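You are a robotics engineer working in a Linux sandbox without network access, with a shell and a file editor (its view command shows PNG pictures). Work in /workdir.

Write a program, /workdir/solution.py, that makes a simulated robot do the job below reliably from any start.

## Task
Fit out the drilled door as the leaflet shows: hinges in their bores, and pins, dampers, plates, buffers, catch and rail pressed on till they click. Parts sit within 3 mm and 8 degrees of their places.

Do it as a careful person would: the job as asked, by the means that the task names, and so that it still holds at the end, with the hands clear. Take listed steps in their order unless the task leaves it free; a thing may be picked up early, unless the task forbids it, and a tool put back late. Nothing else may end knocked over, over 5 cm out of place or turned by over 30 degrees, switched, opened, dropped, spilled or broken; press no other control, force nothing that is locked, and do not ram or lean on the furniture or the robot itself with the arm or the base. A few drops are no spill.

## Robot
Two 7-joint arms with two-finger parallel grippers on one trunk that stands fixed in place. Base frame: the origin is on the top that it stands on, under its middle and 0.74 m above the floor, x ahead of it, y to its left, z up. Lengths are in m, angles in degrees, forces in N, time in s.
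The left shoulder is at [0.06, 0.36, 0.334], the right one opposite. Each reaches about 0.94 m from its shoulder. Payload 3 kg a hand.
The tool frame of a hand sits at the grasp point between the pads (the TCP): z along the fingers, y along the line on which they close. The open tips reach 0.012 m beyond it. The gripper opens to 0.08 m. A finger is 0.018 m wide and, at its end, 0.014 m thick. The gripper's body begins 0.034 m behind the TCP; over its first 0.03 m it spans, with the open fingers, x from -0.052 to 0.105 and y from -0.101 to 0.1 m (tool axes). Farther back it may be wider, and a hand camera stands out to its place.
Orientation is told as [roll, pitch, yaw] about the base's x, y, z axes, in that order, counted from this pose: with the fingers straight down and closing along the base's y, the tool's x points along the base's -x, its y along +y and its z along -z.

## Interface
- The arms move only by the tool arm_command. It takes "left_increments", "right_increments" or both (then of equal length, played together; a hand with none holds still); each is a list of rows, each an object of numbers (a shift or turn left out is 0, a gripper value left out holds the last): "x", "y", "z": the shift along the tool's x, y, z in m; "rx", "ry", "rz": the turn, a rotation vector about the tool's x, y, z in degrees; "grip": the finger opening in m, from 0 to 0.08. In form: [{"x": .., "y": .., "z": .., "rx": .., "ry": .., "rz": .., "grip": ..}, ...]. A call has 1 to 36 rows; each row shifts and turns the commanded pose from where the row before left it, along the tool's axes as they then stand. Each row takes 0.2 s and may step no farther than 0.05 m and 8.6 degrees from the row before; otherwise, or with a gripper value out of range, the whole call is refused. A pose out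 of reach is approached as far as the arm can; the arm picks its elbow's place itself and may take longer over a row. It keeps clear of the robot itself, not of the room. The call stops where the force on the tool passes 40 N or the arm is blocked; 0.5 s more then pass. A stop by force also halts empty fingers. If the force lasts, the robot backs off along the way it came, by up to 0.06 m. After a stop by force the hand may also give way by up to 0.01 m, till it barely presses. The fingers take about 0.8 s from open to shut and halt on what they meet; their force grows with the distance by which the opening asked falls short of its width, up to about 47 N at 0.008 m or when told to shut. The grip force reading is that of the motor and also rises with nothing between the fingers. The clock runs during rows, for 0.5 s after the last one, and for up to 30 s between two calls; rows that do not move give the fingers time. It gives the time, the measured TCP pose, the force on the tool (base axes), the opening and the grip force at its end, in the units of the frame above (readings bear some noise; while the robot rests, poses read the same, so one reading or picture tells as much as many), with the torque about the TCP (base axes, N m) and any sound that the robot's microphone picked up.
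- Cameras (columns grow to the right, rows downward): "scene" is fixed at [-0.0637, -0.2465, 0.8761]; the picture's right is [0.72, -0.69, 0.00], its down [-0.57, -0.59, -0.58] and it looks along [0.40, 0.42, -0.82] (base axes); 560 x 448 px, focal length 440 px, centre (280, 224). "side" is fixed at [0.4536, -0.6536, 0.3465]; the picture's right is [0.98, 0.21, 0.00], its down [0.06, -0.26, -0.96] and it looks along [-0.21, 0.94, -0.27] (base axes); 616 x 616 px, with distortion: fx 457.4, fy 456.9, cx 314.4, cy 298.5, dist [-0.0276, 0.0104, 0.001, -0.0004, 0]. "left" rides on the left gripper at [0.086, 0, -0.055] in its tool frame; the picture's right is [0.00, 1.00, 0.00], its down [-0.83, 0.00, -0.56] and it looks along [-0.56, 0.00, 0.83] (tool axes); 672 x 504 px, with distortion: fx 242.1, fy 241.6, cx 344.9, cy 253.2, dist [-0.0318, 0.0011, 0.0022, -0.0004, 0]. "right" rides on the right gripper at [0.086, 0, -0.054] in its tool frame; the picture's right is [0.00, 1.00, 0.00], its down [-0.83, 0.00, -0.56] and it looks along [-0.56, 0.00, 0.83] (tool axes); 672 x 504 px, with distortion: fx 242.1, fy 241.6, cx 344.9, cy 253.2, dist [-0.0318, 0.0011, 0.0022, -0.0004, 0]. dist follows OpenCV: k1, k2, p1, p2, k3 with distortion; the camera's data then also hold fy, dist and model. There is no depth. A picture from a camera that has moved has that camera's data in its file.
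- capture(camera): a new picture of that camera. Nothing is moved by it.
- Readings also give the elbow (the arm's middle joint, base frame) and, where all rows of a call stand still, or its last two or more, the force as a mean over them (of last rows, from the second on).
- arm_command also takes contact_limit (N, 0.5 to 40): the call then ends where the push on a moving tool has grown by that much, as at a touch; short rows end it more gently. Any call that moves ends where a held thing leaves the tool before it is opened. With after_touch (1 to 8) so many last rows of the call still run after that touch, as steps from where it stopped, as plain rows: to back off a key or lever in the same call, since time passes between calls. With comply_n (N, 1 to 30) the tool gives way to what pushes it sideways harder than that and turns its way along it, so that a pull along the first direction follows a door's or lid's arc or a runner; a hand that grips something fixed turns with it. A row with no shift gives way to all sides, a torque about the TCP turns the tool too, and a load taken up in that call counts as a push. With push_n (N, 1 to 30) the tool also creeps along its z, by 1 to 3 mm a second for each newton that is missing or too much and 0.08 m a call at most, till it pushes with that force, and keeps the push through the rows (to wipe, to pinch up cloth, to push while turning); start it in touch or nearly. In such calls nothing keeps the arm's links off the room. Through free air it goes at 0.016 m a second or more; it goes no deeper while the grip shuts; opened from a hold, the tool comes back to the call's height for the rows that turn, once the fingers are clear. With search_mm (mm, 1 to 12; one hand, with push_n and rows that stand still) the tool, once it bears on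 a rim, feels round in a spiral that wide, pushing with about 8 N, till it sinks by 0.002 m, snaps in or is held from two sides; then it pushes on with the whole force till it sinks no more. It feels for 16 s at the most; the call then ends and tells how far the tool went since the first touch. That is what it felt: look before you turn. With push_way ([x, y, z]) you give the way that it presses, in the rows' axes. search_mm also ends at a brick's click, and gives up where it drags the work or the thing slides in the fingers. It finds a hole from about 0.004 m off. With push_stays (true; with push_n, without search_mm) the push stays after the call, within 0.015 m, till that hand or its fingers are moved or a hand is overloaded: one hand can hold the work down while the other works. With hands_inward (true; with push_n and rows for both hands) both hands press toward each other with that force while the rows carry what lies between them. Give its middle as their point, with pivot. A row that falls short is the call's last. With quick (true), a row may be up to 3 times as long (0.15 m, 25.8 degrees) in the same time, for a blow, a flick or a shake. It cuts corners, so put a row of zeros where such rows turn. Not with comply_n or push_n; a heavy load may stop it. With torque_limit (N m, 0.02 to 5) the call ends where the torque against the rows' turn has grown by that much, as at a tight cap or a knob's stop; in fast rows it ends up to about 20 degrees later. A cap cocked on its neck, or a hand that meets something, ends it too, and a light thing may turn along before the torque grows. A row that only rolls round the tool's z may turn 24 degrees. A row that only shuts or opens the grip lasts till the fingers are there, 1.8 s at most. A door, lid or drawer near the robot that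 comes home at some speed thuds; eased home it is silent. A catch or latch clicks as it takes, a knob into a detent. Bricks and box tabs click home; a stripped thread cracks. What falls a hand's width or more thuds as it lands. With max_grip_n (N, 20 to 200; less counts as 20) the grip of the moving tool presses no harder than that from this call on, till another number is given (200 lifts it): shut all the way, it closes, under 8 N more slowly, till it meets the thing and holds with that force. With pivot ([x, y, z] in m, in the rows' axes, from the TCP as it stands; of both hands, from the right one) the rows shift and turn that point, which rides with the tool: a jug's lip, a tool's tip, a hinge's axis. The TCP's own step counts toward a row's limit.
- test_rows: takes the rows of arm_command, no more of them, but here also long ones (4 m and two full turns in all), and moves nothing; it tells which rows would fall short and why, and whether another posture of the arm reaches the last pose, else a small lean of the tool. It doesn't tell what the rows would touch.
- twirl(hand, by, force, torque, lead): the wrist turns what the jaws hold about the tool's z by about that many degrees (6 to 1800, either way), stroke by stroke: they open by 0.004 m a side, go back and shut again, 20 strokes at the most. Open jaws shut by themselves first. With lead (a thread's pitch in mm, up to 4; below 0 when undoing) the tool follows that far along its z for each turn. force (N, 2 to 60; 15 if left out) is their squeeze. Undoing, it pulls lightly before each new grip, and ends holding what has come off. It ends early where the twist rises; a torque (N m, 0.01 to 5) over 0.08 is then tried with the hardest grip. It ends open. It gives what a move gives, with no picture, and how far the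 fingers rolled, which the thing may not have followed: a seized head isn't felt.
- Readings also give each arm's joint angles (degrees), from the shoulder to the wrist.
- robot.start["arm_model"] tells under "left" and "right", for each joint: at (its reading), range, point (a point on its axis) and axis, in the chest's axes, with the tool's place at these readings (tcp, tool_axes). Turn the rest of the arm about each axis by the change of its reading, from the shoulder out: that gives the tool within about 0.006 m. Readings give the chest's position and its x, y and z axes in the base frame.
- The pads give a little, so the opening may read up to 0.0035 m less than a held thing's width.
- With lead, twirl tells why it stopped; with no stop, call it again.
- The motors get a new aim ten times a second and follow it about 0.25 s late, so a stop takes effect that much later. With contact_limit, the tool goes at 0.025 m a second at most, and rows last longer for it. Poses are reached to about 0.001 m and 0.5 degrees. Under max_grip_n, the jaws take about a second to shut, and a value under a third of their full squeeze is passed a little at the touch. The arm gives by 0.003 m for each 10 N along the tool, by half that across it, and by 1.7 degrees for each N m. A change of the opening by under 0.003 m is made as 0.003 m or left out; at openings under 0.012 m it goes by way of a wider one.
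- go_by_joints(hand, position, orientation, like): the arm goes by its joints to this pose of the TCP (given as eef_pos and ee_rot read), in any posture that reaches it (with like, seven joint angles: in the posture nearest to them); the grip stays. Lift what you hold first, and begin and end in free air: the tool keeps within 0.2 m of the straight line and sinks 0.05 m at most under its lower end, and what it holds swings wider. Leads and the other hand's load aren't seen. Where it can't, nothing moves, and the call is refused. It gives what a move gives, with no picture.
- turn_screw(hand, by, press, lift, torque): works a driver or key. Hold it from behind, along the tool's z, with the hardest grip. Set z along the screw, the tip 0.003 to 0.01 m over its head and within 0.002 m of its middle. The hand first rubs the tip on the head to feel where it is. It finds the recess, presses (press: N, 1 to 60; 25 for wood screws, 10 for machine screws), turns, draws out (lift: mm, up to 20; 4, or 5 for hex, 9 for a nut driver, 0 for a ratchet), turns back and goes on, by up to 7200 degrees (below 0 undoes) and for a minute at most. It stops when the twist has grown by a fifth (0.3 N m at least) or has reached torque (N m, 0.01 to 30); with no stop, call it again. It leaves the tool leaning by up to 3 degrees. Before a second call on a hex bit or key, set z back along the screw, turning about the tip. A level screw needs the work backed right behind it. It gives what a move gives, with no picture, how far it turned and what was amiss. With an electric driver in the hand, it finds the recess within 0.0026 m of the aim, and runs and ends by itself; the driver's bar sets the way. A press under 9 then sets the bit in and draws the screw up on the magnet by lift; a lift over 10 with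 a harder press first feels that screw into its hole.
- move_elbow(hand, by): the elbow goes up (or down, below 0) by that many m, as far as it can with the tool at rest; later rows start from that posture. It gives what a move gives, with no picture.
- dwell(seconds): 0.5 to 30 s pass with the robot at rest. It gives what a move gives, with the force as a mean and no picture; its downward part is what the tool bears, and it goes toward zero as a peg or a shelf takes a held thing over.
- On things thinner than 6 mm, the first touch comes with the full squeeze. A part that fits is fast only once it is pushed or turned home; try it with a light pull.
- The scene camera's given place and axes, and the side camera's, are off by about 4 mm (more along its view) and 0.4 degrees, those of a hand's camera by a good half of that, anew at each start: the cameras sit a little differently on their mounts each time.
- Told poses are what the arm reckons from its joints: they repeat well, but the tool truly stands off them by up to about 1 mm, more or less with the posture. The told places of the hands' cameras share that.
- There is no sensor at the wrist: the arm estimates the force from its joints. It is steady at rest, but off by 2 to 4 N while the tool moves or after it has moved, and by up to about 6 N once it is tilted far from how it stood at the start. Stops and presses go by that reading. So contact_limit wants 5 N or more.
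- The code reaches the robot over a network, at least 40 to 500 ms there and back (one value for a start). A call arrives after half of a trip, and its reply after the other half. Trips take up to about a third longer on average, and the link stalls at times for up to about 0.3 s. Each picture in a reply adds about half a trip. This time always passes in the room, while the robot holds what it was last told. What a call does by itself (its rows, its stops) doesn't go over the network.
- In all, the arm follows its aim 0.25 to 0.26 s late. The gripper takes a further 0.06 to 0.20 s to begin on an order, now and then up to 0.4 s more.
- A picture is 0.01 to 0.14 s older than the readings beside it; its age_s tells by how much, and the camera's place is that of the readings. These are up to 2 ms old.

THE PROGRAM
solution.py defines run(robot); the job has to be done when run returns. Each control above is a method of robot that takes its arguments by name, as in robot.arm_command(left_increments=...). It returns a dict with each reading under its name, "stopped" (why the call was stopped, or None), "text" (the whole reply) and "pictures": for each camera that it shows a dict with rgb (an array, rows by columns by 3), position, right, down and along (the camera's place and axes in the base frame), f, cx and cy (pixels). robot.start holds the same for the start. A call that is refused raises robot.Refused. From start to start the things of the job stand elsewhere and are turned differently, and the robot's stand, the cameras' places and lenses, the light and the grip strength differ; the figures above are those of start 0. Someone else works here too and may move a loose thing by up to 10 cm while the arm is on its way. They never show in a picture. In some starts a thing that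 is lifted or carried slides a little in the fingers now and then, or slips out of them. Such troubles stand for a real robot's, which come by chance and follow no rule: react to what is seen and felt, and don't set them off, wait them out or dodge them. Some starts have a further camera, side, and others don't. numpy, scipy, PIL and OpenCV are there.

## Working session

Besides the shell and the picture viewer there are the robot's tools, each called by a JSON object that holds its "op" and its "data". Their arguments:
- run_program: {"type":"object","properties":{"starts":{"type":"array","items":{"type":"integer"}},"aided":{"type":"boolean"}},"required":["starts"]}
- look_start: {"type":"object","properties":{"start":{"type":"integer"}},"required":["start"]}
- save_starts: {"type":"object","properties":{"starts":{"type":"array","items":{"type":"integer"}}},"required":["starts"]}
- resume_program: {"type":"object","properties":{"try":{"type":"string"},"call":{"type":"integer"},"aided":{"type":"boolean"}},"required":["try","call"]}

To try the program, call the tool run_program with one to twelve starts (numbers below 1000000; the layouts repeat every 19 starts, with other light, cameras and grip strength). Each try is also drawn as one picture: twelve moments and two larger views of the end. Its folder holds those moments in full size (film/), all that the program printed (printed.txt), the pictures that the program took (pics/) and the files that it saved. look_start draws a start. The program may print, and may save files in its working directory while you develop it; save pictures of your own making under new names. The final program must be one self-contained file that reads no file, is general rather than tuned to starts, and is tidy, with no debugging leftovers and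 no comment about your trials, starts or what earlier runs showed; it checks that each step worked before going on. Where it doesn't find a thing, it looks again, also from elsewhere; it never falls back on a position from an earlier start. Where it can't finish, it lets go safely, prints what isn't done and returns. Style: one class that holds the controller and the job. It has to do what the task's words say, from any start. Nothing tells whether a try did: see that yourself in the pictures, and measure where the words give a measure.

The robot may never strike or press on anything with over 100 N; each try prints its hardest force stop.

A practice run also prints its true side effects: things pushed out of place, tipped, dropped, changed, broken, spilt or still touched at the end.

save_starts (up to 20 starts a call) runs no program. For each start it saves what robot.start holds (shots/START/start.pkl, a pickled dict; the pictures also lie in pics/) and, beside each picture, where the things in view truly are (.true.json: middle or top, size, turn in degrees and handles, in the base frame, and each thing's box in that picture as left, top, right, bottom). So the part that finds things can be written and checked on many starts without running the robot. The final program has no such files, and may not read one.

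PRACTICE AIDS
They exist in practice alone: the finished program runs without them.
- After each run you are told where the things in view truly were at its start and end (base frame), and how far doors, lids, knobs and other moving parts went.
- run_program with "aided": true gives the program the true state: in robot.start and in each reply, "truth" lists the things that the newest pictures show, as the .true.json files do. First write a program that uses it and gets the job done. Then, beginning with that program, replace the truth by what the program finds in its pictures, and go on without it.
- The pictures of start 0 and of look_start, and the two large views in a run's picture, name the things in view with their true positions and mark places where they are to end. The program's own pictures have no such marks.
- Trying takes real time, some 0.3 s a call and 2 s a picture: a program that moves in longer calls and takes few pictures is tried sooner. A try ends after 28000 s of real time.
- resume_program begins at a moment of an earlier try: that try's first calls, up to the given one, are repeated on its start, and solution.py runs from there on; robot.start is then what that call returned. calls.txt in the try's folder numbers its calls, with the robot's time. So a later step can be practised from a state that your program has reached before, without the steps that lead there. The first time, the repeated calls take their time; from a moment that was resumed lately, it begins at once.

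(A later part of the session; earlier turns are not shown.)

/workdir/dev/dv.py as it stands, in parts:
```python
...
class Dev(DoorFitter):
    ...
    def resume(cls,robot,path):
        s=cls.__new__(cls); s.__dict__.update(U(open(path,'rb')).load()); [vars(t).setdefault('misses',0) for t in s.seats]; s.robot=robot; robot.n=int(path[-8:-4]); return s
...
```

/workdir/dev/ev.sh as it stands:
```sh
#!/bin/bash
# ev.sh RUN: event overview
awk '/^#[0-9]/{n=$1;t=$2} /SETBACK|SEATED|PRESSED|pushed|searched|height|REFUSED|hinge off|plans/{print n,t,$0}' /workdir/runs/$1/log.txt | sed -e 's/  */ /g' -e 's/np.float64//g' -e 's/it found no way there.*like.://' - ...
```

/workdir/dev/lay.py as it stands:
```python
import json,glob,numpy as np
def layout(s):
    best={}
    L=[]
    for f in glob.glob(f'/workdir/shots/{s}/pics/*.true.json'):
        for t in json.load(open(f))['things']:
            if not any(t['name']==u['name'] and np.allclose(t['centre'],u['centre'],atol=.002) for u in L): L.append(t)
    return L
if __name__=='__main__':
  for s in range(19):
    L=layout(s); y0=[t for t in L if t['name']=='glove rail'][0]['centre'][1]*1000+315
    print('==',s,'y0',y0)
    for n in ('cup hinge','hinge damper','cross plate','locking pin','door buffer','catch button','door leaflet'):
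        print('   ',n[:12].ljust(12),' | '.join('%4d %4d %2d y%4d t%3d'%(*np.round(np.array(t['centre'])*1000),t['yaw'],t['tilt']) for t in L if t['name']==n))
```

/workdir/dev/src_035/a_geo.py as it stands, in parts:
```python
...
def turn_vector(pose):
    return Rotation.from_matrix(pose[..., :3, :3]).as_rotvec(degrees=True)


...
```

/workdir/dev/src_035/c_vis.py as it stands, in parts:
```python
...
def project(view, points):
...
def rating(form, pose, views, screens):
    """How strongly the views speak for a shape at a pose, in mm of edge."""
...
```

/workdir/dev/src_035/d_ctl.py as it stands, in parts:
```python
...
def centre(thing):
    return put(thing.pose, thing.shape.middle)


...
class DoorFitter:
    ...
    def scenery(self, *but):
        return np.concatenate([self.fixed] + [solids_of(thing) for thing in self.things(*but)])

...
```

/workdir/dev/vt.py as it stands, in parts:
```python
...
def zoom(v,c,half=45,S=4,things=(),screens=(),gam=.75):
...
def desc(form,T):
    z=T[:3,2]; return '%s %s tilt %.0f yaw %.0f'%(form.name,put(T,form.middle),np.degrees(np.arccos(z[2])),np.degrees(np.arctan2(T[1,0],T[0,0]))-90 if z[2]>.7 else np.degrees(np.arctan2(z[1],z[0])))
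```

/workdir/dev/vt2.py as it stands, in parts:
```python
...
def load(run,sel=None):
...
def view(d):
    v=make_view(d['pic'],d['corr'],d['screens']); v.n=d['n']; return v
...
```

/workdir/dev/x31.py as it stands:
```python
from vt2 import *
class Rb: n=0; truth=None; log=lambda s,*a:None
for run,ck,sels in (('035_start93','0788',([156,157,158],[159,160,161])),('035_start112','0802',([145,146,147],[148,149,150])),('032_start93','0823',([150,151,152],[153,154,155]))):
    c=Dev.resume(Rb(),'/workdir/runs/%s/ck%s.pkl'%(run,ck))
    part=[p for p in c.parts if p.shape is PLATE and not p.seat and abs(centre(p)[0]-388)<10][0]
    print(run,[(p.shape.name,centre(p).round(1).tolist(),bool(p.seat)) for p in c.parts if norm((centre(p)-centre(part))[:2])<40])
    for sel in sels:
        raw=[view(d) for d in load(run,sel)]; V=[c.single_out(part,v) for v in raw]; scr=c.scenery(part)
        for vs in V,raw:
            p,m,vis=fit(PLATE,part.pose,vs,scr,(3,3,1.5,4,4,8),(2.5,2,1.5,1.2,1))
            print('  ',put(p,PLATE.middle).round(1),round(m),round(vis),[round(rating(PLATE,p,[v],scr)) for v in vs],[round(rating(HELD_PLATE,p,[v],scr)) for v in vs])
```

```bash
cd /workdir; cat dev/src/b_things.py; cd dev; sed -i "s/'0787'/'0788'/; s/'0801'/'0802'/; s/'0822'/'0823'/" x31.py; ls ../runs/032_start93/ck* | tail -40 | xargs -n1 basename | tr '\n' ' '; python3 x31.py
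```

```text
from a_geo import *


# ---------------------------------------------------------------- the things

def at(x=0.0, y=0.0, z=0.0):
    return shift([x, y, z])


def line(a, b, step):
    """Edge samples: rows of point, direction and length."""
    a, b = np.array([a, b], float)
    count = max(1, round(norm(b - a) / step))
    points = a + np.outer((np.arange(count) + 0.5) / count, b - a)
    return np.c_[points, np.tile(np.r_[unit(b - a), norm(b - a) / count], (count, 1))]


def ring(radius, pose, step=1.5):
    count = max(12, round(2 * np.pi * radius / step))
    spokes = pose @ turn(Z, np.arange(count) * 360 / count) @ shift(radius * X)
    return np.c_[spokes[:, :3, 3], spokes[:, :3, 1], np.full(count, 2 * np.pi * radius / count)]


def rectangle(x, y, pose, step=1.5):
    corners = put(pose, [[x, y, 0], [-x, y, 0], [-x, -y, 0], [x, -y, 0]])
    return np.vstack([line(corners[i - 1], corners[i], step) for i in range(4)])


def shape(name, solids, marks=(), step=1.5, unseen=(), spots=(), rests=(), shaft=0, pinches=(), presses=None,
          turns=1, travel=0):
    """A rigid thing's model.

    Marks are edges beside those of the solids; unseen solids have no edges. Spots are (point, the way
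    it faces, tint). Rests are the directions that can point down when it lies loose. It looks the same
    in so many turns about its z, and goes home by travel from where it first meets its seat.
    """
    edges = list(marks)
    for solid in solids:
        pose, (x, y, z, is_round) = np.r_[solid[:3], [[0, 0, 0, 1]]], solid[3]
        for end in (pose @ at(z=z), pose @ at(z=-z)):
            edges.append(ring(x, end, step) if is_round else rectangle(x, y, end, step))
        if not is_round:
            edges += [line(*put(pose, [[a, b, -z], [a, b, z]]), step) for a in (x, -x) for b in (y, -y)]
    edges = np.vstack(edges)
    middle = (edges[:, :3].min(0) + edges[:, :3].max(0)) / 2
    every_solid = np.array([*solids, *unseen])
    radius = norm(edges[:, :3] - middle, axis=1).max()
    return Record(name=name, solids=every_solid, turned=[s for s in solids if s[3, 3]], edges=edges, step=step,
                  middle=middle, radius=radius, evidence=0.9 * min(radius, 45), spots=spots, rests=rests,
                  shaft=shaft, travel=travel or shaft, symmetry=turn(Z, np.arange(turns) * 360 / turns),
                  flip=shift(middle) @ turn(X, 180) @ shift(-middle), presses=presses,
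                  grasps=np.concatenate([grasps(every_solid, *pinch) for pinch in pinches]) if pinches else None)


GRASP = np.dtype([("pose", float, (4, 4)), ("width", float), ("opening", float), ("use", int), ("cost", float)])
MOVING, PASSING, FITTING, DRAGGING = range(4)
ON_X, ON_Z = turn(Z, 90), turn(X, 90)


def listed(poses, width, opening, cost, use=MOVING):
    found = np.zeros(len(poses), GRASP)
    found["pose"], found["width"], found["opening"], found["use"], found["cost"] = poses, width, opening, use, cost
    return found


def grasps(solids, pinch, width, use, cost=0.0):
    """The ways to close the fingers on a point along the y of the pinch, and what they are good for."""
    on_pad = np.array([[x, 0, z] for x in (0, 5.5, -5.5) for z in (8.5, 3.5)])
    poses = combine(pinch, turn(Z, [0, 180]), turn(Y, np.arange(0, 360, 15)), shift(-on_pad))
    found = listed(poses, width, width + SPREAD, cost + np.tile(0.08 * abs(on_pad).sum(1), 48), use)
    way_in = place(at(z=-12), hand_solids(width + SPREAD))
    return found[clearance(place(poses, np.concatenate([hand_solids(width + 4), way_in])), solids, 2.0) > 1.4]


def pushes(spot, opening, leans=()):
    """The ways to set the fingertips on a spot that faces up: squarely, or leaning with their edge on it."""
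    poses, costs = [DOWN], [0]
    for lean, beyond, side in product(leans, (0, 2.5, 5), (1, -1)):
        poses.append(at(side * beyond) @ DOWN @ turn(Y, side * lean) @ at(side * 9))
        costs.append(0.3 + beyond * lean / 50 + 0.3 * (beyond == 0))
    return listed(combine(spot, turn(Z, [0, 180]), poses, at(z=-12)), opening, opening, costs * 2)


def rough_grasps(form, pose, traits):
    """Grasps of a part at this pose, each by its yaw, pitch, roll, the part's place on the pads and the play."""
    yaw, pitch, roll, across, depth, play = traits.T
    tools = turn(Z, yaw) @ DOWN @ turn(Y, pitch) @ turn(X, roll)
    tools = inv(pose) @ shift(put(pose, form.middle + 3 * Z * (form.shaft > 0))) @ tools
    solids = place(inv(tools), form.solids)
    x, y, z = np.moveaxis(abs(solids[..., 1, :3]) * solids[..., 3, :3], 2, 0)
    half = z + np.where(solids[..., 3, 3] > 0, np.hypot(x, y), x + y)
    low, high = (solids[..., 1, 3] - half).min(1), (solids[..., 1, 3] + half).max(1)
    cost = (0.03 * across ** 2 + 0.015 * depth ** 2 + 0.1 * (high - low - np.min(high - low)) + (roll / 12) ** 2
            + 0.15 * (SPREAD - play) ** 2 + 100 * (high - low > 70))
    return listed(tools @ shift(np.c_[-across, (low + high) / 2, -depth]), high - low, high - low + play, cost)


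def breed(judge, low, high, random):
    """Rows of traits that the judge finds little fault with. The first trait is a yaw, which is kept varied."""
    low, high = np.r_[-180, low], np.r_[180, high]
    traits = random.uniform(low, high, (4000, len(low)))
    for scatter in 0.15, 0.1, 0.07, 0.05, 0.03, 0.02:
        order = np.argsort(judge(traits))
        best = np.concatenate([order[(traits[order, 0] + 180) // 20 == sector][:5] for sector in range(18)])
        traits = traits[best] + random.normal(0, scatter, (14, len(best), len(low))) * np.minimum(high - low, 85)
        traits = np.clip(traits.reshape(-1, len(low)), low, high)
    return traits[np.argsort(judge(traits))]


def tight_grasps(form, pose, obstacles, random):
    """Grasps from all sides that fit into a tight place; they are only good for moving the part."""
    def faults(traits):
        found = rough_grasps(form, pose, traits)
        tools, hands = pose @ found["pose"], hands_of(found)
        gap = np.min([clearance(place(tools @ at(z=z), hands), obstacles, 3.0) for z in (0, -20)], 0)
        gap = np.minimum(gap, clearance(place(found["pose"], PALM[:3]), form.solids, 5.0) - 2)
        return 0.25 * found["cost"] + (traits[:, 1] / 70) ** 2 - gap - np.minimum(gap, 1)

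    return rough_grasps(form, pose, breed(faults, [-40, -20, -6.5, 3, 3], [45, 20, 6.5, 10, SPREAD], random))


def strokes(spot, pull, obstacles, random):
    """Trails of tool poses along which the shut fingertips stay on a spot that lags behind a level pull."""
    def trails(traits):
        yaw, pitch, roll, touch = *traits[:, :3].T, traits[:, 3:]
        tools = shift(spot) @ turn(Z, yaw) @ DOWN @ turn(Y, pitch) @ turn(X, roll) @ shift(-np.c_[touch, 12 + 0 * yaw])
        way = pull @ tools[:, :3, :2] + 1e-9
        share = np.minimum(1.7 * (([9, 14] + np.sign(way) * touch) / abs(way)).min(1), 1)
        return shift(np.linspace(0, np.outer(share, pull), 3)) @ tools

    def faults(traits):
        tools = trails(traits)
        gap = clearance(place(tools, hand_solids(0)), obstacles, 3.0).min(0)
        return (traits[:, 1] / 50) ** 2 - gap - np.minimum(gap, 1.5) - norm(tools[2] - tools[0], axis=(1, 2)) / 12

    return trails(breed(faults, [-25, -12, -7, -11], [25, 12, 7, 11], random))


def hands_of(grasps, margin=0):
    """The solids of the open hand for each grasp, with a margin round the palm."""
    return np.concatenate([fingers(grasps["opening"]), np.tile(grown(PALM, margin), (len(grasps), 1, 1, 1))], 1)


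DARK, ORANGE, BLUE = range(3)


def peg(name, radii, heights, tint, *rests):
    """A shaft with a head on it, by the radii and the upper ends of the shaft, the head and its crown."""
    (thin, wide, crown), (shaft, rim, length) = radii, heights
    return shape(name, [cylinder(thin, 1.2, shaft), cylinder(wide, shaft, rim)],
                 [ring(thin - 1.4, at(), 1), ring(crown, at(z=length), 1)], step=1.0,
                 unseen=[cylinder(thin - 1.4, 0, 1.2), cylinder(crown, rim, length)], rests=(-Z, Z, X, *rests),
                 shaft=shaft, turns=24, spots=[([0, 0, z], 0 * Z, tint) for z in (4, shaft, shaft + 3)],
                 pinches=[(at(z=rim - 2.4), 2 * wide, FITTING), (at(z=shaft - 5), 2 * thin, PASSING),
                          (at(z=shaft - 6.3), 2 * thin, PASSING, 0.4)],
                 presses=pushes(at(z=length), 0, (1, 6, 12, 20, 27)))


TABLE = box(-300, 900, -1000, 1000, -100, 0)
TABLE_TOP = np.array([390, 610])
TRUNK = [cylinder(48, 0, 95), box(-95, 62, -40, 40, 90, 122), cylinder(28, 0, 900, at(z=100) @ turn(Y, -14.5))]
BOARD = shape("board", [box(-135, 135, -254, -226, 0, 16), box(-85, 85, -329, -301, 0, 16),
                        box(-140, -112, -329, -301, 0, 16)],
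              [ring(3.8 if x < 50 else 2.7, at(x, -240, 16)) for x in range(-115, 116, 46)]
              + [ring(4.8, at(-126, -315, 16)), rectangle(153, 378, at(), 4), rectangle(155, 380, at(z=-9), 4)],
              step=4, unseen=[box(-155, 155, -380, 380, -9, 0)])
DOOR_THICKNESS = 18
DOOR = shape("door", [box(-110, 110, -180, 180, -DOOR_THICKNESS, 0)],
             [ring(radius, at(x, y * side)) for x, y, radius in (
                 (87.5, 105, 17.3), (81.5, 129, 3.8), (81.5, 81, 3.8), (-25, 64, 3.7), (-90, 155, 2.5))
              for side in (1, -1)] + [ring(4.8, at(-88))], step=4)
SHEET = turn(Y, -60)
LEAFLET = shape("leaflet", [box(8, 305, -210, 210, -1, 0, SHEET)],
                [rectangle(43.5, y, SHEET @ at(x, side * y), 4) for x, y, side in (
                    (58.5, 100.5, 1), (58.5, 100.5, -1), (232.5, 100.5, 1), (232.5, 100.5, -1), (145.5, 50.2, 1),
                    (145.5, 50.2, -1))] + [rectangle(34, 56, SHEET @ at(53, -101), 2)],
                step=8, unseen=[box(0, 305, -210, 210, -150, -1, SHEET)])

HINGE = shape(
    "hinge", [cylinder(17, 0, 12), box(-15, 3, -33, 33, 12, 13.5), box(-3.8, 16.3, -10.2, 10.2, 13.5, 21.3),
              box(3.3, 14.7, -7.7, 7.7, 21.3, 69.3)],
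    [ring(4, at(-6, y, 13.5)) for y in (24, -24)] + [ring(2.6, at(3.3, 0, z) @ turn(Y, 90)) for z in (33, 57)],
    rests=(-Z, [1, 0, 0.035], [-1, 0, 0.3], [0.7, 0.7, 0.1], [0.7, -0.7, 0.1], [-0.5, 0.75, 0.4], [-0.5, -0.75, 0.4]),
    pinches=[(at(9, 0, 60), 16, FITTING), (at(9, 0, 60) @ ON_X, 12, FITTING, 0.5), (at(9, 0, 34), 16, PASSING),
             (at(9, 0, 34) @ ON_X, 12, PASSING), (at(0, 0, 6), 34, PASSING, 1)], travel=12)
DAMPER = shape(
    "damper", [box(-8.75, 8.75, -10.75, 10.75, 0, 22), box(-21.65, -8.75, -8.6, 8.6, 0.5, 21.2)],
    [rectangle(6, 8, at(z=z)) for z in (0, 22)] + [ring(4.65, at(-15.6, 0, 22.1))],
    spots=[([-15.6, 0, 22], Z, BLUE)] * 4 + [([0, 0, 22], Z, DARK), ([0, 0, 0], -Z, DARK)],
    rests=(-Z, Z, X, -X, Y, -Y), travel=48, presses=pushes(at(z=22), 18.5),
    pinches=[(at(0, 0, 16), 21.5, FITTING), (at(-6.5, 0, 17) @ ON_X, 30.5, FITTING, 1),
             (at(0, 0, 4.5), 21.5, PASSING), (at(-15, 0, 10.5), 17, PASSING),
             (at(-6.5, 0, 4.5) @ ON_X, 30.5, PASSING), (at(-5, 0, 11) @ ON_Z, 22, PASSING)])
PLATE = shape(
    "plate", [box(-8.85, 8.85, -10.85, 10.85, 0, 24), box(8.85, 11.5, -25.8, 25.8, 3.7, 20.3)],
    [rectangle(6, 8, at(z=z)) for z in (0, 24)] + [ring(3.75, at(8.7, y, 12) @ turn(Y, 90)) for y in (18.5, -18.5)],
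    spots=[([0, 0, 24], Z, DARK), ([0, 0, 0], -Z, DARK)] * 2,
    rests=(-Z, Z, X, -X, [-0.66, 0.75, 0], [-0.66, -0.75, 0]), travel=26, presses=pushes(at(z=24), 18.5),
    pinches=[(at(-2.5, 0, 18.5), 21.5, FITTING), (at(1.5, 0, 17) @ ON_X, 20.5, FITTING),
             (at(-2.5, 0, 4.5), 21.5, PASSING), (at(-2.5, 0, 12) @ ON_Z, 24, PASSING),
             (at(10.25, 20, 12) @ ON_X, 3, PASSING, 1), (at(10.25, -20, 12) @ ON_X, 3, PASSING, 1)])
HELD_PLATE = Record(**{**vars(PLATE), "spots": ()})
PIN = peg("pin", (3.5, 5.9, 5.2), (12.3, 21.1, 21.7), DARK)
BUFFER = peg("buffer", (2.1, 6.9, 5.5), (9.1, 18.5, 19.6), ORANGE, [0.85, 0, 0.53], [0.85, 0, -0.53])
CATCH = peg("catch", (4.2, 8.85, 5.55), (12, 19.9, 21.4), BLUE, [0.92, 0, -0.39])
BAR = at(z=45) @ ACROSS
RAIL = shape(
    "rail", [cylinder(6, -81.2, 81.2, BAR)] + [
        cylinder(radius, z0, z1, at(y=y)) for y in (64, -64) for radius, z0, z1 in ((3.5, 2.4, 11), (5.5, 11, 40))],
    [ring(5.2, BAR @ at(z=z), 2.5) for z in (82, -82)] + [ring(2, at(0, y, 0.3)) for y in (64, -64)],
    unseen=[cylinder(5.2, -82, 82, BAR)] + [cylinder(2, 0.3, 2.4, at(y=y)) for y in (64, -64)],
    step=2.5, rests=(X,), shaft=11, turns=2, presses=pushes(at(z=51) @ ON_X, 0),
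    pinches=[(at(z=45) @ turn(Y, 17) @ ON_X, 12, FITTING), (at(0, 64, 26) @ ON_X, 11, PASSING),
             (at(0, 64, 26), 11, PASSING), (at(0, 35, 45) @ turn(Y, 6) @ ON_Z, 12, PASSING)])
# The rail is fitted with the hand leaning aside and its camera above the bar, so that it sees a post.
RAIL.grasps["use"][(RAIL.grasps["pose"] @ CAMERA)[:, 2, 3] < 65] = PASSING
SMALL_PARTS = (HINGE, DAMPER, PLATE, PIN, BUFFER, CATCH)

CUPS = [at(87.5, y, -12) for y in (105, -105)]
SEATS = ([(HINGE, cup) for cup in CUPS] + [(PIN, cup @ at(-6, y, 1.5)) for cup in CUPS for y in (24, -24)]
         + [(DAMPER, cup @ at(9, 0, 22)) for cup in CUPS] + [(PLATE, cup @ at(9, 0, 44)) for cup in CUPS]
         + [(BUFFER, at(-90, y, -9)) for y in (155, -155)] + [(CATCH, at(-88, 0, -12)), (RAIL, at(-25, 0, -11))])
ck0707.pkl ck0735.pkl ck0746.pkl ck0771.pkl ck0790.pkl ck0805.pkl ck0823.pkl ck0840.pkl ck0860.pkl ck0876.pkl ck0899.pkl ck0907.pkl ck0929.pkl ck0946.pkl ck0964.pkl ck0994.pkl ck1020.pkl ck1023.pkl ck1026.pkl ck1029.pkl ck1032.pkl ck1033.pkl ck1034.pkl ck1035.pkl ck1036.pkl ck1037.pkl ck1038.pkl ck1039.pkl ck1040.pkl ck1041.pkl ck1042.pkl ck1043.pkl ck1044.pkl ck1045.pkl ck1046.pkl ck1047.pkl ck1048.pkl ck1049.pkl ck1050.pkl ck1051.pkl 035_start93 [('hinge', [376.5, -9.1, 49.7], True), ('pin', [370.3, 14.9, 27.4], True), ('pin', [370.8, -33.1, 27.4], True), ('damper', [379.1, -9.1, 48.1], True), ('plate', [386.9, -9.0, 71.6], False)]
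   [388.2  -9.8  71. ] 246 852 [42, 11, -3] [42, 11, -3]
   [387.9  -9.4  70.8] 246 860 [45, 8, -9] [45, 8, -9]
   [388.   -9.6  71.2] 275 857 [26, 14, 31] [26, 14, 31]
   [388.   -9.6  71.3] 283 856 [25, 13, 40] [25, 13, 40]
035_start112 [('hinge', [376.3, -12.8, 49.2], True), ('plate', [386.6, -12.9, 71.8], False), ('damper', [378.8, -12.8, 47.6], True), ('pin', [370.3, 11.2, 26.9], True), ('pin', [370.2, -36.8, 26.9], True)]
   [387.7 -13.1  71.2] 291 869 [35, 19, 23] [35, 19, 23]
   [387.3 -13.1  71.1] 302 872 [49, 21, 20] [49, 21, 20]
   [388.  -11.2  70.7] 235 871 [-5, 38, 11] [-5, 38, 11]
   [387.7 -12.5  71.6] 234 859 [13, -8, 25] [13, -8, 25]
032_start93 [('hinge', [378.2, -9.3, 49.3], True), ('plate', [388.9, -8.9, 71.2], False), ('damper', [380.8, -9.2, 47.7], True), ('pin', [372.1, 14.7, 27.0], True), ('pin', [372.3, -33.3, 27.0], True)]
   [389.   -8.9  71.2] 446 853 [49, 106, 89] [49, 106, 89]
   [389.3  -8.8  71.4] 499 898 [81, 99, 110] [81, 99, 110]
   [389.3  -9.   71.2] 554 918 [66, 129, 122] [66, 129, 122]
   [389.3  -9.1  71.1] 571 910 [96, 124, 121] [96, 124, 121]
```

```bash
cd /workdir/dev; cat vt2.py; cat dv.py | head -120; cat job.py; W=150 ./ev.sh 035_start93 | grep -n -i "plate" | head -40
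```

```text
from dv import *
from vt import overlay,zoom,rect,grid as mont,desc,solids_of as all_solids
from lay import layout
import glob
def load(run,sel=None):
    R=glob.glob(f'/workdir/runs/{run}*')[0]; D=[]
    for f in sorted(glob.glob(R+'/v*.pkl')):
        n=int(f.split('/v')[-1][:-4])
        if isinstance(sel,(list,range,tuple)) and n not in sel: continue
        d=pickle.load(open(f,'rb')); d['n']=n
        if callable(sel) and not sel(d): continue
        D.append(d)
    return D
def view(d):
    v=make_view(d['pic'],d['corr'],d['screens']); v.n=d['n']; return v
def things(d): return [Record(shape=SH[n],pose=p) for n,p in d['things']]
def nominal(n):
    T=layout(n%19); y0=[t for t in T if t['name']=='glove rail'][0]['centre'][1]*1000+315
    lf=[t for t in T if t['name']=='door leaflet'][0]
    return y0,[Record(shape=BOARD,pose=at(310,y0,9)),Record(shape=DOOR,pose=at(290,y0,27)),Record(shape=LEAFLET,pose=at(lf['centre'][0]*1000,lf['centre'][1]*1000)@turn(Z,lf['yaw']+90)@at(-100)),Record(shape=RAIL,pose=at(310,y0-315,14)@turn(Z,90))]
"""dev subclass: logging and recording"""
from devkit import *
from d_ctl import *
import inspect as insp
NAMES={'cup hinge':HINGE,'hinge damper':DAMPER,'cross plate':PLATE,'locking pin':PIN,'door buffer':BUFFER,'catch button':CATCH,'glove rail':RAIL}
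SH={f.name:f for f in SMALL_PARTS+(RAIL,BOARD,DOOR,LEAFLET)}
class Dev(DoorFitter):
    k=0; save=True
    def log(s,*a,dump=None):
        s.robot.log('   ',*[round(float(x),2) if isinstance(x,np.floating) else x for x in a])
        if dump and s.save: pickle.dump(dump,open('d%03d.pkl'%s.k,'wb'))
    def capture(s,arm):
        r=s.robot.capture(camera=arm.name); s.k+=1
        own=s.body(arm); own=own[norm(own[:,:3,3]-put(arm.pose,CAMERA[:3,3]),axis=1)>50]
        scr=np.concatenate([own,s.body(s.other(arm))])
        tag='/'.join(f.function for f in insp.stack(0)[5:0:-1] if f.function not in('run','<listcomp>','observe','<module>','_run_code','_run_module_as_main','fill','advance'))
        pic=dict(r['pictures'][arm.name])
        if s.save:
            pickle.dump(dict(pic=pic,screens=scr,arm=arm.name,tag=tag,T=arm.pose,q=arm.joints,opening=arm.opening,truth=r.get('truth'),corr=arm.correction,
             things=[(t.shape.name,t.pose) for t in s.things()],load=arm.load and (arm.load.shape.name,arm.load.pose)),open('v%03d.pkl'%s.k,'wb'))
        s.robot.log('    view',s.k,tag)
        return make_view(pic,arm.correction,scr)
    def compare(s,part):
        T=[t for t in s.robot.truth or () if NAMES.get(t['name']) is part.shape]
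        if T:
            t=min(T,key=lambda t:norm(np.array(t['centre'])*1000-centre(part)))
            s.log('TRUTH',part.shape.name,np.array(t['centre'])*1000,'yaw',t['yaw'],'tilt',t['tilt'],'mine-true',centre(part)-np.array(t['centre'])*1000,'my tilt %.0f yaw %.0f'%(180-tilt(part.pose),np.degrees(np.arctan2(part.pose[1,0],part.pose[0,0]))-90))

    def checkpoint(s):
        if not s.save: return
        d={k:v for k,v in vars(s).items() if k!='robot'}
        with open('ck%04d.pkl'%s.robot.n,'wb') as f: P(f).dump(d)
        s.robot.log('    CHECKPOINT',s.robot.n)
    @classmethod
    def resume(cls,robot,path):
        s=cls.__new__(cls); s.__dict__.update(U(open(path,'rb')).load()); [vars(t).setdefault('misses',0) for t in s.seats]; s.robot=robot; robot.n=int(path[-8:-4]); return s
class P(pickle.Pickler):
    def persistent_id(s,o): return o.name if isinstance(o,Record) and hasattr(o,'edges') else None
class U(pickle.Unpickler):
    def persistent_load(s,n): return SH[n]
from dv import *
import traceback
def main(robot,ck=None,order=None,pre=None):
    try:
        if not ck:
            c=Dev(Spy(robot))
            if order: c.seats=[c.seats[i] for i in order]
            if pre: pre(c)
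            return c.run()
        c=Dev.resume(Spy(robot),'/workdir/runs/'+ck); c.note(robot.start)
        if pre: pre(c)
        try:
            if order: c.seats=[c.seats[i] for i in order]+[s for i,s in enumerate(c.seats) if i not in order and s.done]
            c.fill_seats()
        except Setback as e: print('Stopped',e)
        c.finish()
    except Exception: traceback.print_exc(file=sys.stdout)
16: plan plate;#653 t1184 #- go_by_joints REFUSED [66.319, -16.565, -38.28, 162.687, -117.445, 14.087, -71.55]}
17: height 2.23 of 26; pushed 0.9 [ 1.5 -0.2] 1;#666 t1207 SEATED plate True
19: plan plate; plan plate;#722 t1311 SETBACK the plate has slipped away
20: plan plate; height -0.16 of 26; pushed -0.34 [ 1.7 -0.4] 0;#766 t1388 SEATED plate False
21:#778 t1406 PRESSED plate 0.55 0 False
22:#787 t1425 SETBACK the plate does not click
23:#794 t1437 SETBACK the plate is not where it was
24:#839 t1530 SETBACK no plate within reach
25:#880 t1629 SETBACK no plate within reach
26:#915 t1724 SETBACK no plate within reach
27:#950 t1822 SETBACK no plate within reach
28:#991 t1919 SETBACK no plate within reach
29:#1028 t2007 SETBACK no plate within reach
30:#1064 t2088 SETBACK no plate within reach
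31:#1099 t2179 SETBACK no plate within reach
32:#1144 t2277 SETBACK no plate within reach
33:#1185 t2374 SETBACK no plate within reach
34:#1222 t2463 SETBACK no plate within reach
35:#1262 t2567 SETBACK no plate within reach
36:#1300 t2668 SETBACK no plate within reach
37:#1338 t2758 SETBACK no plate within reach
38:#1375 t2847 SETBACK no plate within reach
39:#1413 t2949 SETBACK no plate within reach
40:#1453 t3050 SETBACK no plate within reach
41:#1491 t3145 SETBACK no plate within reach
42:#1530 t3240 SETBACK no plate within reach
43:#1568 t3338 SETBACK no plate within reach
44:#1607 t3439 SETBACK no plate within reach
45:#1643 t3528 SETBACK no plate within reach
46:#1680 t3622 SETBACK no plate within reach
47:#1719 t3719 SETBACK no plate within reach
48:#1757 t3811 SETBACK no plate within reach
49:#1793 t3904 SETBACK no plate within reach
50:#1830 t3996 SETBACK no plate within reach
```

```bash
cd /workdir/dev; sed -n 1,60p vt.py; cat > x32.py <<'E'
from vt2 import *
class Rb: n=0; truth=None; log=lambda s,*a:None
tiles=[]
for run,ck,sels in (('035_start93','0788',[156,157,158,159,160,161]),('035_start112','0802',[145,146,147,148,149,150]),('032_start93','0823',[150,151,152,153,154,155])):
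    c=Dev.resume(Rb(),'/workdir/runs/%s/ck%s.pkl'%(run,ck))
    part=[p for p in c.parts if p.shape is PLATE and not p.seat and abs(centre(p)[0]-388)<10][0]
    for d in load(run,sels):
        v=view(d); u,w=project(v,centre(part)[None])[0]
        im=cv2.getRectSubPix(d['pic']['rgb'].astype(np.uint8),(110,110),(float(u),float(w)))
        tiles.append(cv2.resize(im,(264,264),interpolation=cv2.INTER_CUBIC))
cv2.imwrite('/tmp/m.png',np.vstack([np.hstack(tiles[i:i+6]) for i in (0,6,12)])[...,::-1])
E
python3 x32.py
```

```text
from devkit import *
from d_ctl import *
import glob
def load(run):
    D=[pickle.load(open(f,'rb')) for f in sorted(glob.glob(glob.glob(f'/workdir/runs/{run}*')[0]+'/v*.pkl'))]
    for d in D: d['v']=make_view(d['pic'],np.eye(4),d['screens']); d['v'].arm=d['arm']
    return D
def overlay(v,things,screens=(),S=1):
    im=cv2.resize(v.rgb[...,::-1].astype('u1'),None,fx=S,fy=S,interpolation=cv2.INTER_CUBIC)
    for f,p in things:
        _,px,_,L=outline(f,p[None],v,screens)
        for u in (px[L>0]+.5)*S-.5: cv2.circle(im,(int(u[0]*8),int(u[1]*8)),6,(0,0,255),-1,cv2.LINE_AA,3)
    return im
def zoom(v,c,half=45,S=4,things=(),screens=(),gam=.75):
    o=v.pose[:3,3]; a=c-o; dist=norm(a); a=a/dist
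    r=unit(np.cross(a,Z)); d=np.cross(a,r)
    g=np.arange(-half,half,1/S); A,B=np.meshgrid(g,g)
    im=cv2.remap(np.ascontiguousarray(v.rgb[...,::-1]),project(v,c+A[...,None]*r+B[...,None]*d).astype('f4'),None,cv2.INTER_CUBIC)
    im=np.clip(255*(np.maximum(im,0)/255.)**gam,0,255).astype('u1')
    for f,p in things:
        P,_,_,L=outline(f,p[None],v,screens); P=P[L>0]-o; P=P*dist/(P@a)[:,None]
        for x,y in zip((P@r+half)*S,(P@d+half)*S): cv2.circle(im,(int(x*8),int(y*8)),7,(0,0,255),-1,cv2.LINE_AA,3)
    return im
def rect(v,T,x0,x1,y0,y1,S,grid=20):
    A,B=np.meshgrid(np.arange(x1,x0,-1/S),np.arange(y1,y0,-1/S),indexing='ij')
    im=cv2.remap(np.ascontiguousarray(v.rgb[...,::-1]),project(v,put(T,np.stack([A,B,0*A],-1))).astype('f4'),None,cv2.INTER_CUBIC).clip(0,255).astype('u1')
    if grid:
      for x in range(int(x0),int(x1),grid): cv2.line(im,(0,int((x1-x)*S)),(12,int((x1-x)*S)),(0,0,255)); cv2.putText(im,str(x),(14,int((x1-x)*S)+4),0,.35,(0,0,255))
      for y in range(int(y0),int(y1),grid): cv2.line(im,(int((y1-y)*S),0),(int((y1-y)*S),12),(0,0,255)); cv2.putText(im,str(y),(int((y1-y)*S)-14,24),0,.35,(0,0,255))
    return im
def grid(ims,n,name='a'):
    h=max(i.shape[0] for i in ims); w=max(i.shape[1] for i in ims)
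    ims=[np.pad(i,((0,h-i.shape[0]),(0,w-i.shape[1]),(0,0))) for i in ims]
    while len(ims)%n: ims.append(ims[0]*0)
    cv2.imwrite(f'/workdir/pics/{name}.png',np.vstack([np.hstack(ims[i:i+n]) for i in range(0,len(ims),n)]))
def show(T): return np.r_[T[:3,3],turn_vector(T)].round(2).tolist()
def calib(D,y0,tags=('first','cal'),verbose=False):
    for h in ('left','right'):
        V=[d['v'] for d in D if d['arm']==h and d['tag'] in tags]
        T,m,vis=fit(DOOR,at(290,y0,27),V,(),(20,20,1,.2,.2,5),(6,5,4,3,2,1.5,1,1,.8,.8),calibrate=True)
        C=inv(V[0].told)@V[0].pose
        if verbose: print(h,len(V),show(T),m/vis,show(C))
        for d in D:
            if d['arm']==h: d['v'].pose=d['v'].told@C
NAMES={'cup hinge':HINGE,'hinge damper':DAMPER,'cross plate':PLATE,'locking pin':PIN,'door buffer':BUFFER,'catch button':CATCH,'glove rail':RAIL}
def world(D):
    T=D[0]['truth']; y0=[t for t in T if t['name']=='glove rail'][0]['centre'][1]*1000+315
    lf=[t for t in T if t['name']=='door leaflet'][0]
    return y0,[Record(shape=BOARD,pose=at(310,y0,9)),Record(shape=DOOR,pose=at(290,y0,27)),Record(shape=RAIL,pose=at(310,y0-315,14)@turn(Z,90)),Record(shape=LEAFLET,pose=at(lf['centre'][0]*1000,lf['centre'][1]*1000)@turn(Z,lf['yaw']+90)@at(-100))]
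def solids_of(th): return np.concatenate([[TABLE]]+[place(t.pose,t.shape.solids) for t in th])
def desc(form,T):
    z=T[:3,2]; return '%s %s tilt %.0f yaw %.0f'%(form.name,put(T,form.middle),np.degrees(np.arccos(z[2])),np.degrees(np.arctan2(T[1,0],T[0,0]))-90 if z[2]>.7 else np.degrees(np.arctan2(z[1],z[0])))
```

View /tmp/m.png

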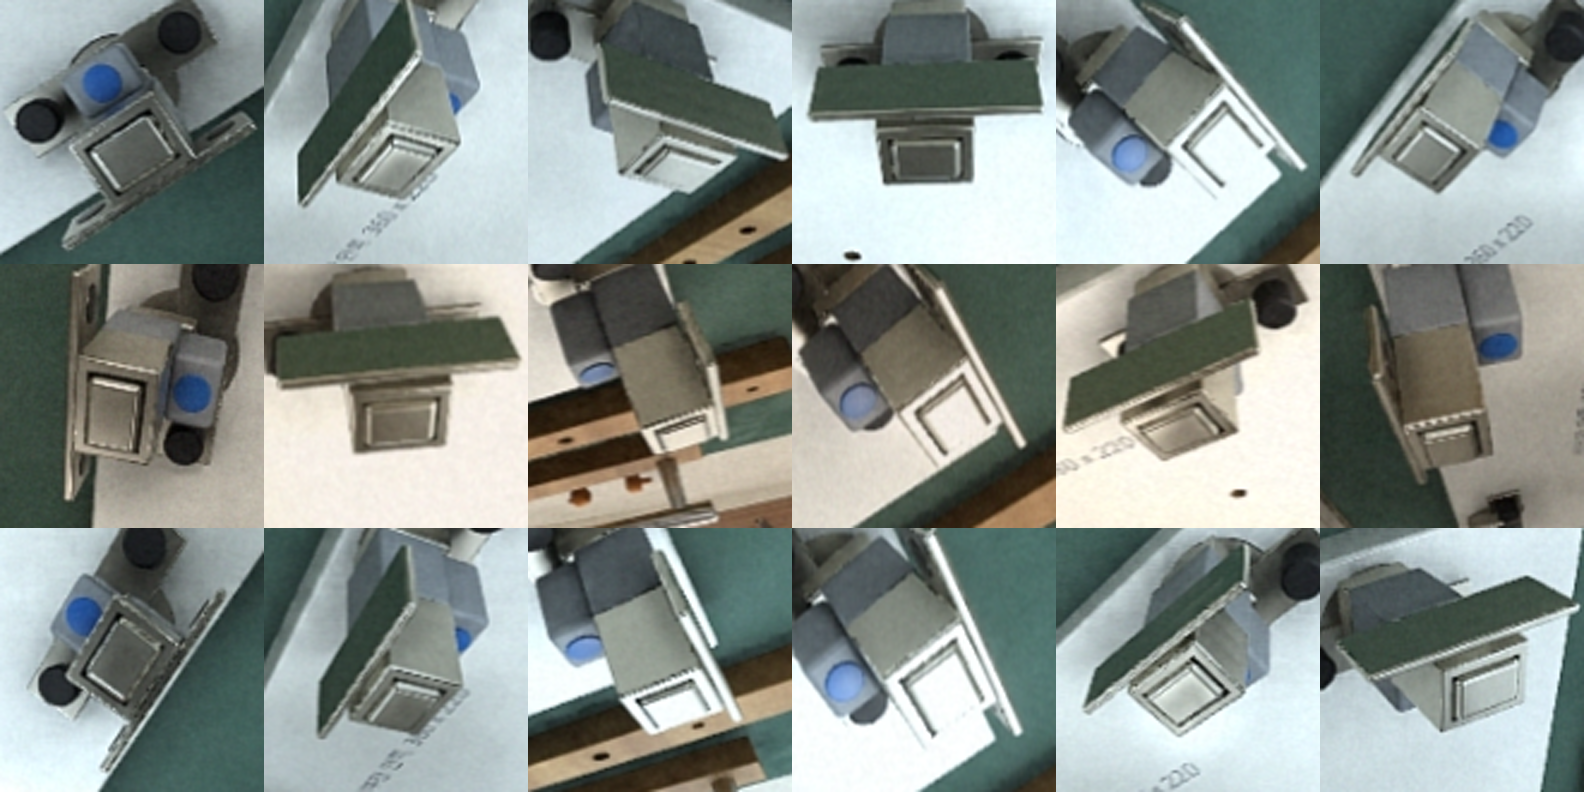

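```bash
cd /workdir/dev; cat > x33.py <<'E'
from vt2 import *
class Rb: n=0; truth=None; log=lambda s,*a:None
tiles=[]
for run,ck,sels in (('035_start93','0788',[156,157,158,159,160,161]),('035_start112','0802',[145,146,147,148,149,150]),('032_start93','0823',[150,151,152,153,154,155])):
    c=Dev.resume(Rb(),'/workdir/runs/%s/ck%s.pkl'%(run,ck))
    part=[p for p in c.parts if p.shape is PLATE and not p.seat and abs(centre(p)[0]-388)<10][0]
    V=[view(d) for d in load(run,sels)]; scr=c.scenery(part)
    p=fit(PLATE,part.pose,V,scr,(3,3,1.5,4,4,8),(2.5,2,1.5,1.2,1))[0]
    print(run,desc(PLATE,p),[(a.name,a.correction[:3,3].round(2),turn_vector(a.correction).round(2)) for a in c.arms],[d['arm'] for d in load(run,sels)])
    for v in V:
        q,m,vis=fit(PLATE,p,[v],scr,(3,3,.1,.1,.1,2),(2.5,2,1.5,1.2,1)); print('   ',(q-p)[:3,3].round(1),round(m),round(vis),round(rating(PLATE,q,[v],scr)),round(v.noise,4))
        tiles.append(zoom(v,put(p,PLATE.middle),33,4,[(PLATE,p)],scr))
cv2.imwrite('/tmp/m.png',np.vstack([np.hstack(tiles[i:i+6]) for i in (0,6,12)]))
E
python3 x33.py
```

```text
035_start93 plate [387.9  -9.7  71. ] tilt 179 yaw -147 [('left', array([-0.5,  0.3,  1.5]), array([-0.1,  0.1, -0.2])), ('right', array([ 0.5, -2.7, -0.6]), array([-0.1,  0.2, -0.2]))] ['right', 'right', 'right', 'right', 'right', 'right']
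    [ 0.1  0.4 -0. ] 130 306 56 0.0063
    [ 1.4  0.5 -0. ] 132 272 70 0.0061
    [ 1.1 -1.3 -0. ] 116 297 48 0.0086
    [ 1.9 -0.1 -0. ] 125 290 77 0.009
    [ 0.7 -0.8 -0. ] 89 260 25 0.0058
    [ 0.9  1.2 -0. ] 124 278 57 0.0082
035_start112 plate [387.5 -12.8  71.2] tilt 179 yaw -167 [('left', array([ 0.3,  5.6, -0.6]), array([-0.2,  0.2, -0.2])), ('right', array([ 1. , -1.6,  0.4]), array([-0.3,  0.1,  0. ]))] ['right', 'right', 'right', 'right', 'right', 'right']
    [ 0.1 -0.1  0. ] 135 321 54 0.0073
    [ 1.8  0.5 -0.1] 135 310 68 0.0093
    [ 1.4 -0.8 -0. ] 94 273 31 0.0076
    [ 1.  -0.2  0. ] 116 273 45 0.0082
    [ 2.   1.  -0.1] 127 305 65 0.0093
    [ 0.7 -0.4  0. ] 88 238 31 0.0084
032_start93 plate [389.3  -9.   71.3] tilt 179 yaw 174 [('left', array([-0.1,  0.3,  1.5]), array([-0.1, -0. ,  0. ])), ('right', array([ 0.5, -2.8, -0.6]), array([-0.1,  0.1, -0.1]))] ['right', 'right', 'right', 'right', 'right', 'right']
    [-0.4  0.7  0. ] 179 354 96 0.0061
    [-0.2  0.  -0. ] 177 272 105 0.007
    [ 0.3 -0.2 -0. ] 189 267 123 0.0062
    [0.1 0.1 0. ] 161 300 95 0.0067
    [-0.1  0.1 -0. ] 214 305 133 0.0084
    [ 0.1 -0.2 -0. ] 210 314 122 0.0079
```

View /tmp/m.png

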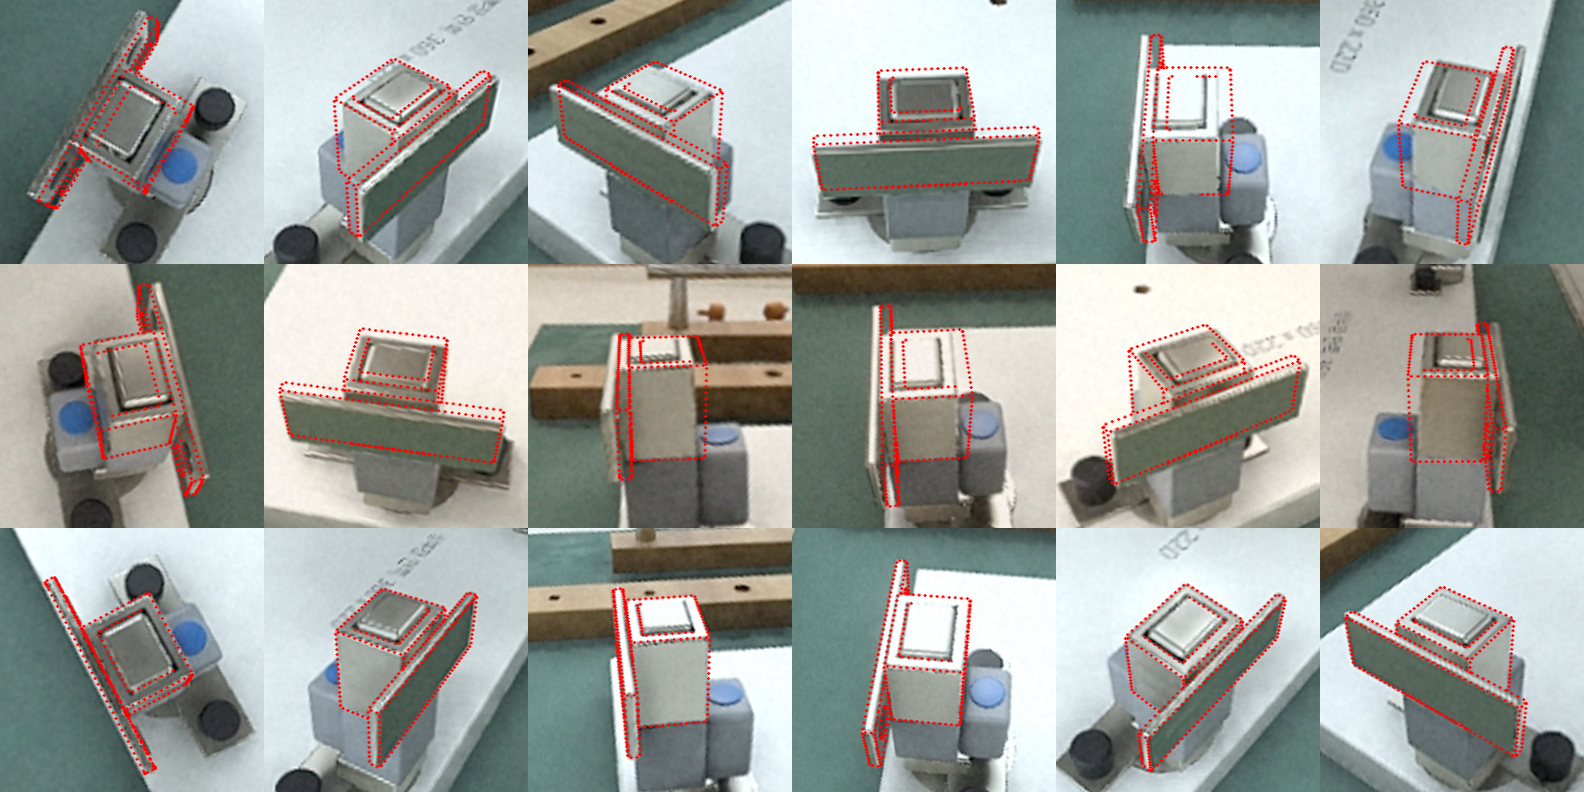

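```bash
cd /workdir/dev; cat lg.sh; grep -n "refit door\|calibrated\|SEATED\|TRUTH" ../runs/035_start93/log.txt 2>/dev/null | cut -c1-170 | head -5; ls ../runs/035_start93 | grep -v "^v\|^ck"; cat > x34.py <<'E'
from vt2 import *
import sys
for run in sys.argv[1:]:
    out=[]
    for d in load(run,range(1,175)):
        if 'sight_door' in d['tag'] or d['n']<30 and d['n']%5==0:
            door=[p for n,p in d['things'] if n=='door']
            T=[t for t in d['truth'] or () if 'door' in t['name'] and 'leaf' not in t['name'] and 'buffer' not in t['name']]
            if door and T: out.append('%d%s %s'%(d['n'],d['arm'][0],(door[0][:3,3]-np.array(T[0]['centre'])*1000-[0,0,9]).round(1).tolist()))
    print(run,'; '.join(out))
E
python3 x34.py 035_start93 035_start112 032_start93
```

```text
#!/bin/bash
# lg.sh run [from call] [to call]: compact log
awk -v a=${2:-0} -v b=${3:-99999} '/^#[0-9]/{n=substr($1,2)+0} n>=a&&n<=b' /workdir/runs/$1*/log.txt | sed -e "s,stops so far[^|]*,," -e 's/ q \[[^]]*\]//' -e 's/np.float64//g' -e 's/  */ /g' -e 's/\[ /[/g' -e 's/head pan, tilt: \[[^]]*\]//' -e 's/stopped in row/row/' -e 's/ w[0-9]* / /' -e "s/'contact_limit'/cl/" | cut -c1-${W:-190}
24:    calibrated 4 0.89 [288.3  95.8  27. ] [ 0.  -0.1  0.5] [-0.5  0.3  1.5] [-0.7  1.1 -1.7]
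36:    calibrated 4 0.91 [289.6  95.   27. ] [ 0.  -0.1  0.3] [ 0.5 -2.7 -0.6] [-1.   1.8 -1.8]
56:    refit door [0.2 1.1 0. ] [ 0.  -0.   0.2] 2295.59 4117.99
85:    refit door [-0.8 -0.6  0. ] [-0.  -0.  -0.1] 4446.25 7118.8
106:    TRUTH hinge [347. 378.  44.] yaw 91.0 tilt 0 mine-true [-1.5  0.8 -0.4] my tilt 0 yaw -269
calls.txt
film
film.png
log.txt
pics
printed.txt
solution.py
035_start93 5l [-0.8, -0.4, 0.0]; 10r [-1.7, 0.8, 0.0]; 15l [-0.4, 0.0, -0.0]; 25l [-1.0, 0.5, 0.0]; 30r [-1.0, 0.5, 0.0]; 31r [0.6, -0.3, 0.6]; 37l [0.4, -0.3, 0.4]; 38l [-1.7, -0.4, -0.5]; 52r [-2.2, -0.3, -0.2]; 53r [0.7, -1.0, 0.5]; 67l [0.8, -1.3, 0.8]; 68l [-0.4, 0.3, 0.3]; 83r [-0.5, 0.4, -0.0]; 84r [-0.7, -0.0, 0.5]; 98l [-1.0, -0.2, 0.5]; 99l [-2.4, 0.5, 0.3]; 105l [-2.4, 0.3, 0.2]; 106l [-0.5, 0.5, -0.1]; 127r [2.4, 0.9, 0.0]; 128r [-1.1, -0.4, 1.0]; 134l [-0.8, -0.0, 0.6]; 135l [0.0, 0.5, -0.2]; 153l [-0.1, 0.3, 0.0]; 154l [-2.1, 0.5, 0.3]; 155l [-1.9, 0.4, 0.3]
035_start112 5l [-4.7, -0.3, -0.0]; 10r [-0.9, -1.2, -0.0]; 15l [-1.0, 0.1, -0.0]; 20r [-0.3, -1.2, -0.0]; 25l [-1.0, 0.3, 0.0]; 30r [-1.0, 0.3, 0.0]; 31r [-1.4, 0.2, 0.3]; 37l [-1.3, -0.0, -0.0]; 38l [-1.4, -1.7, -0.6]; 52r [-1.1, -0.9, -0.6]; 53r [-1.8, -0.1, 0.6]; 67l [-1.8, -0.0, 0.2]; 68l [-1.0, -1.4, 0.6]; 82l [-1.1, -1.6, 0.5]; 83l [-1.0, -1.3, -0.1]; 84l [-1.0, -2.0, 0.1]; 98l [-2.0, -0.6, -0.4]; 99l [-0.6, -0.8, 0.3]; 105l [-0.4, -0.9, 0.3]; 106l [-0.9, -2.0, 0.1]; 120r [-1.1, -2.2, -0.1]; 121r [-0.3, 0.5, 0.4]; 127l [-0.6, 0.2, 0.2]; 128l [-0.9, -0.9, 0.2]; 142l [-0.5, -1.0, 0.1]; 143l [-1.9, -0.9, -0.4]; 144l [-2.1, -1.3, -0.4]
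032_start93 5l [-1.2, -0.4, 0.0]; 10r [-1.3, 0.8, -0.0]; 15l [-0.3, 0.1, -0.0]; 25l [-0.7, 0.5, 0.0]; 30l [-0.7, 0.5, 0.0]; 31l [-0.5, 0.1, 0.9]; 37l [-0.4, 0.5, 0.7]; 38l [-1.0, 0.1, -0.5]; 52r [-1.7, 0.3, -0.1]; 53r [0.6, -0.7, 0.3]; 67l [0.7, -0.6, 0.4]; 68l [-0.2, 0.3, 0.3]; 82r [-0.3, 0.5, 0.2]; 83r [-0.2, -0.2, 0.4]; 84r [-0.2, 0.1, 0.3]; 88l [-0.0, -0.0, 0.4]; 103l [-2.2, 1.1, 0.2]; 104l [-1.6, 0.8, 0.1]; 110l [-1.9, 0.9, -0.1]; 111l [-0.8, 0.4, 0.1]; 125r [-1.0, 0.4, 0.1]; 126r [-1.5, 0.3, 0.7]; 132l [-1.1, 0.5, 0.8]; 133l [-0.4, 0.9, -0.1]; 147r [-0.9, 0.6, 0.0]; 148r [-1.0, 0.5, -0.1]; 149r [-1.1, 0.6, 0.2]; 162r [-0.8, -0.7, -0.3]; 163r [-0.8, -0.6, 0.8]
```

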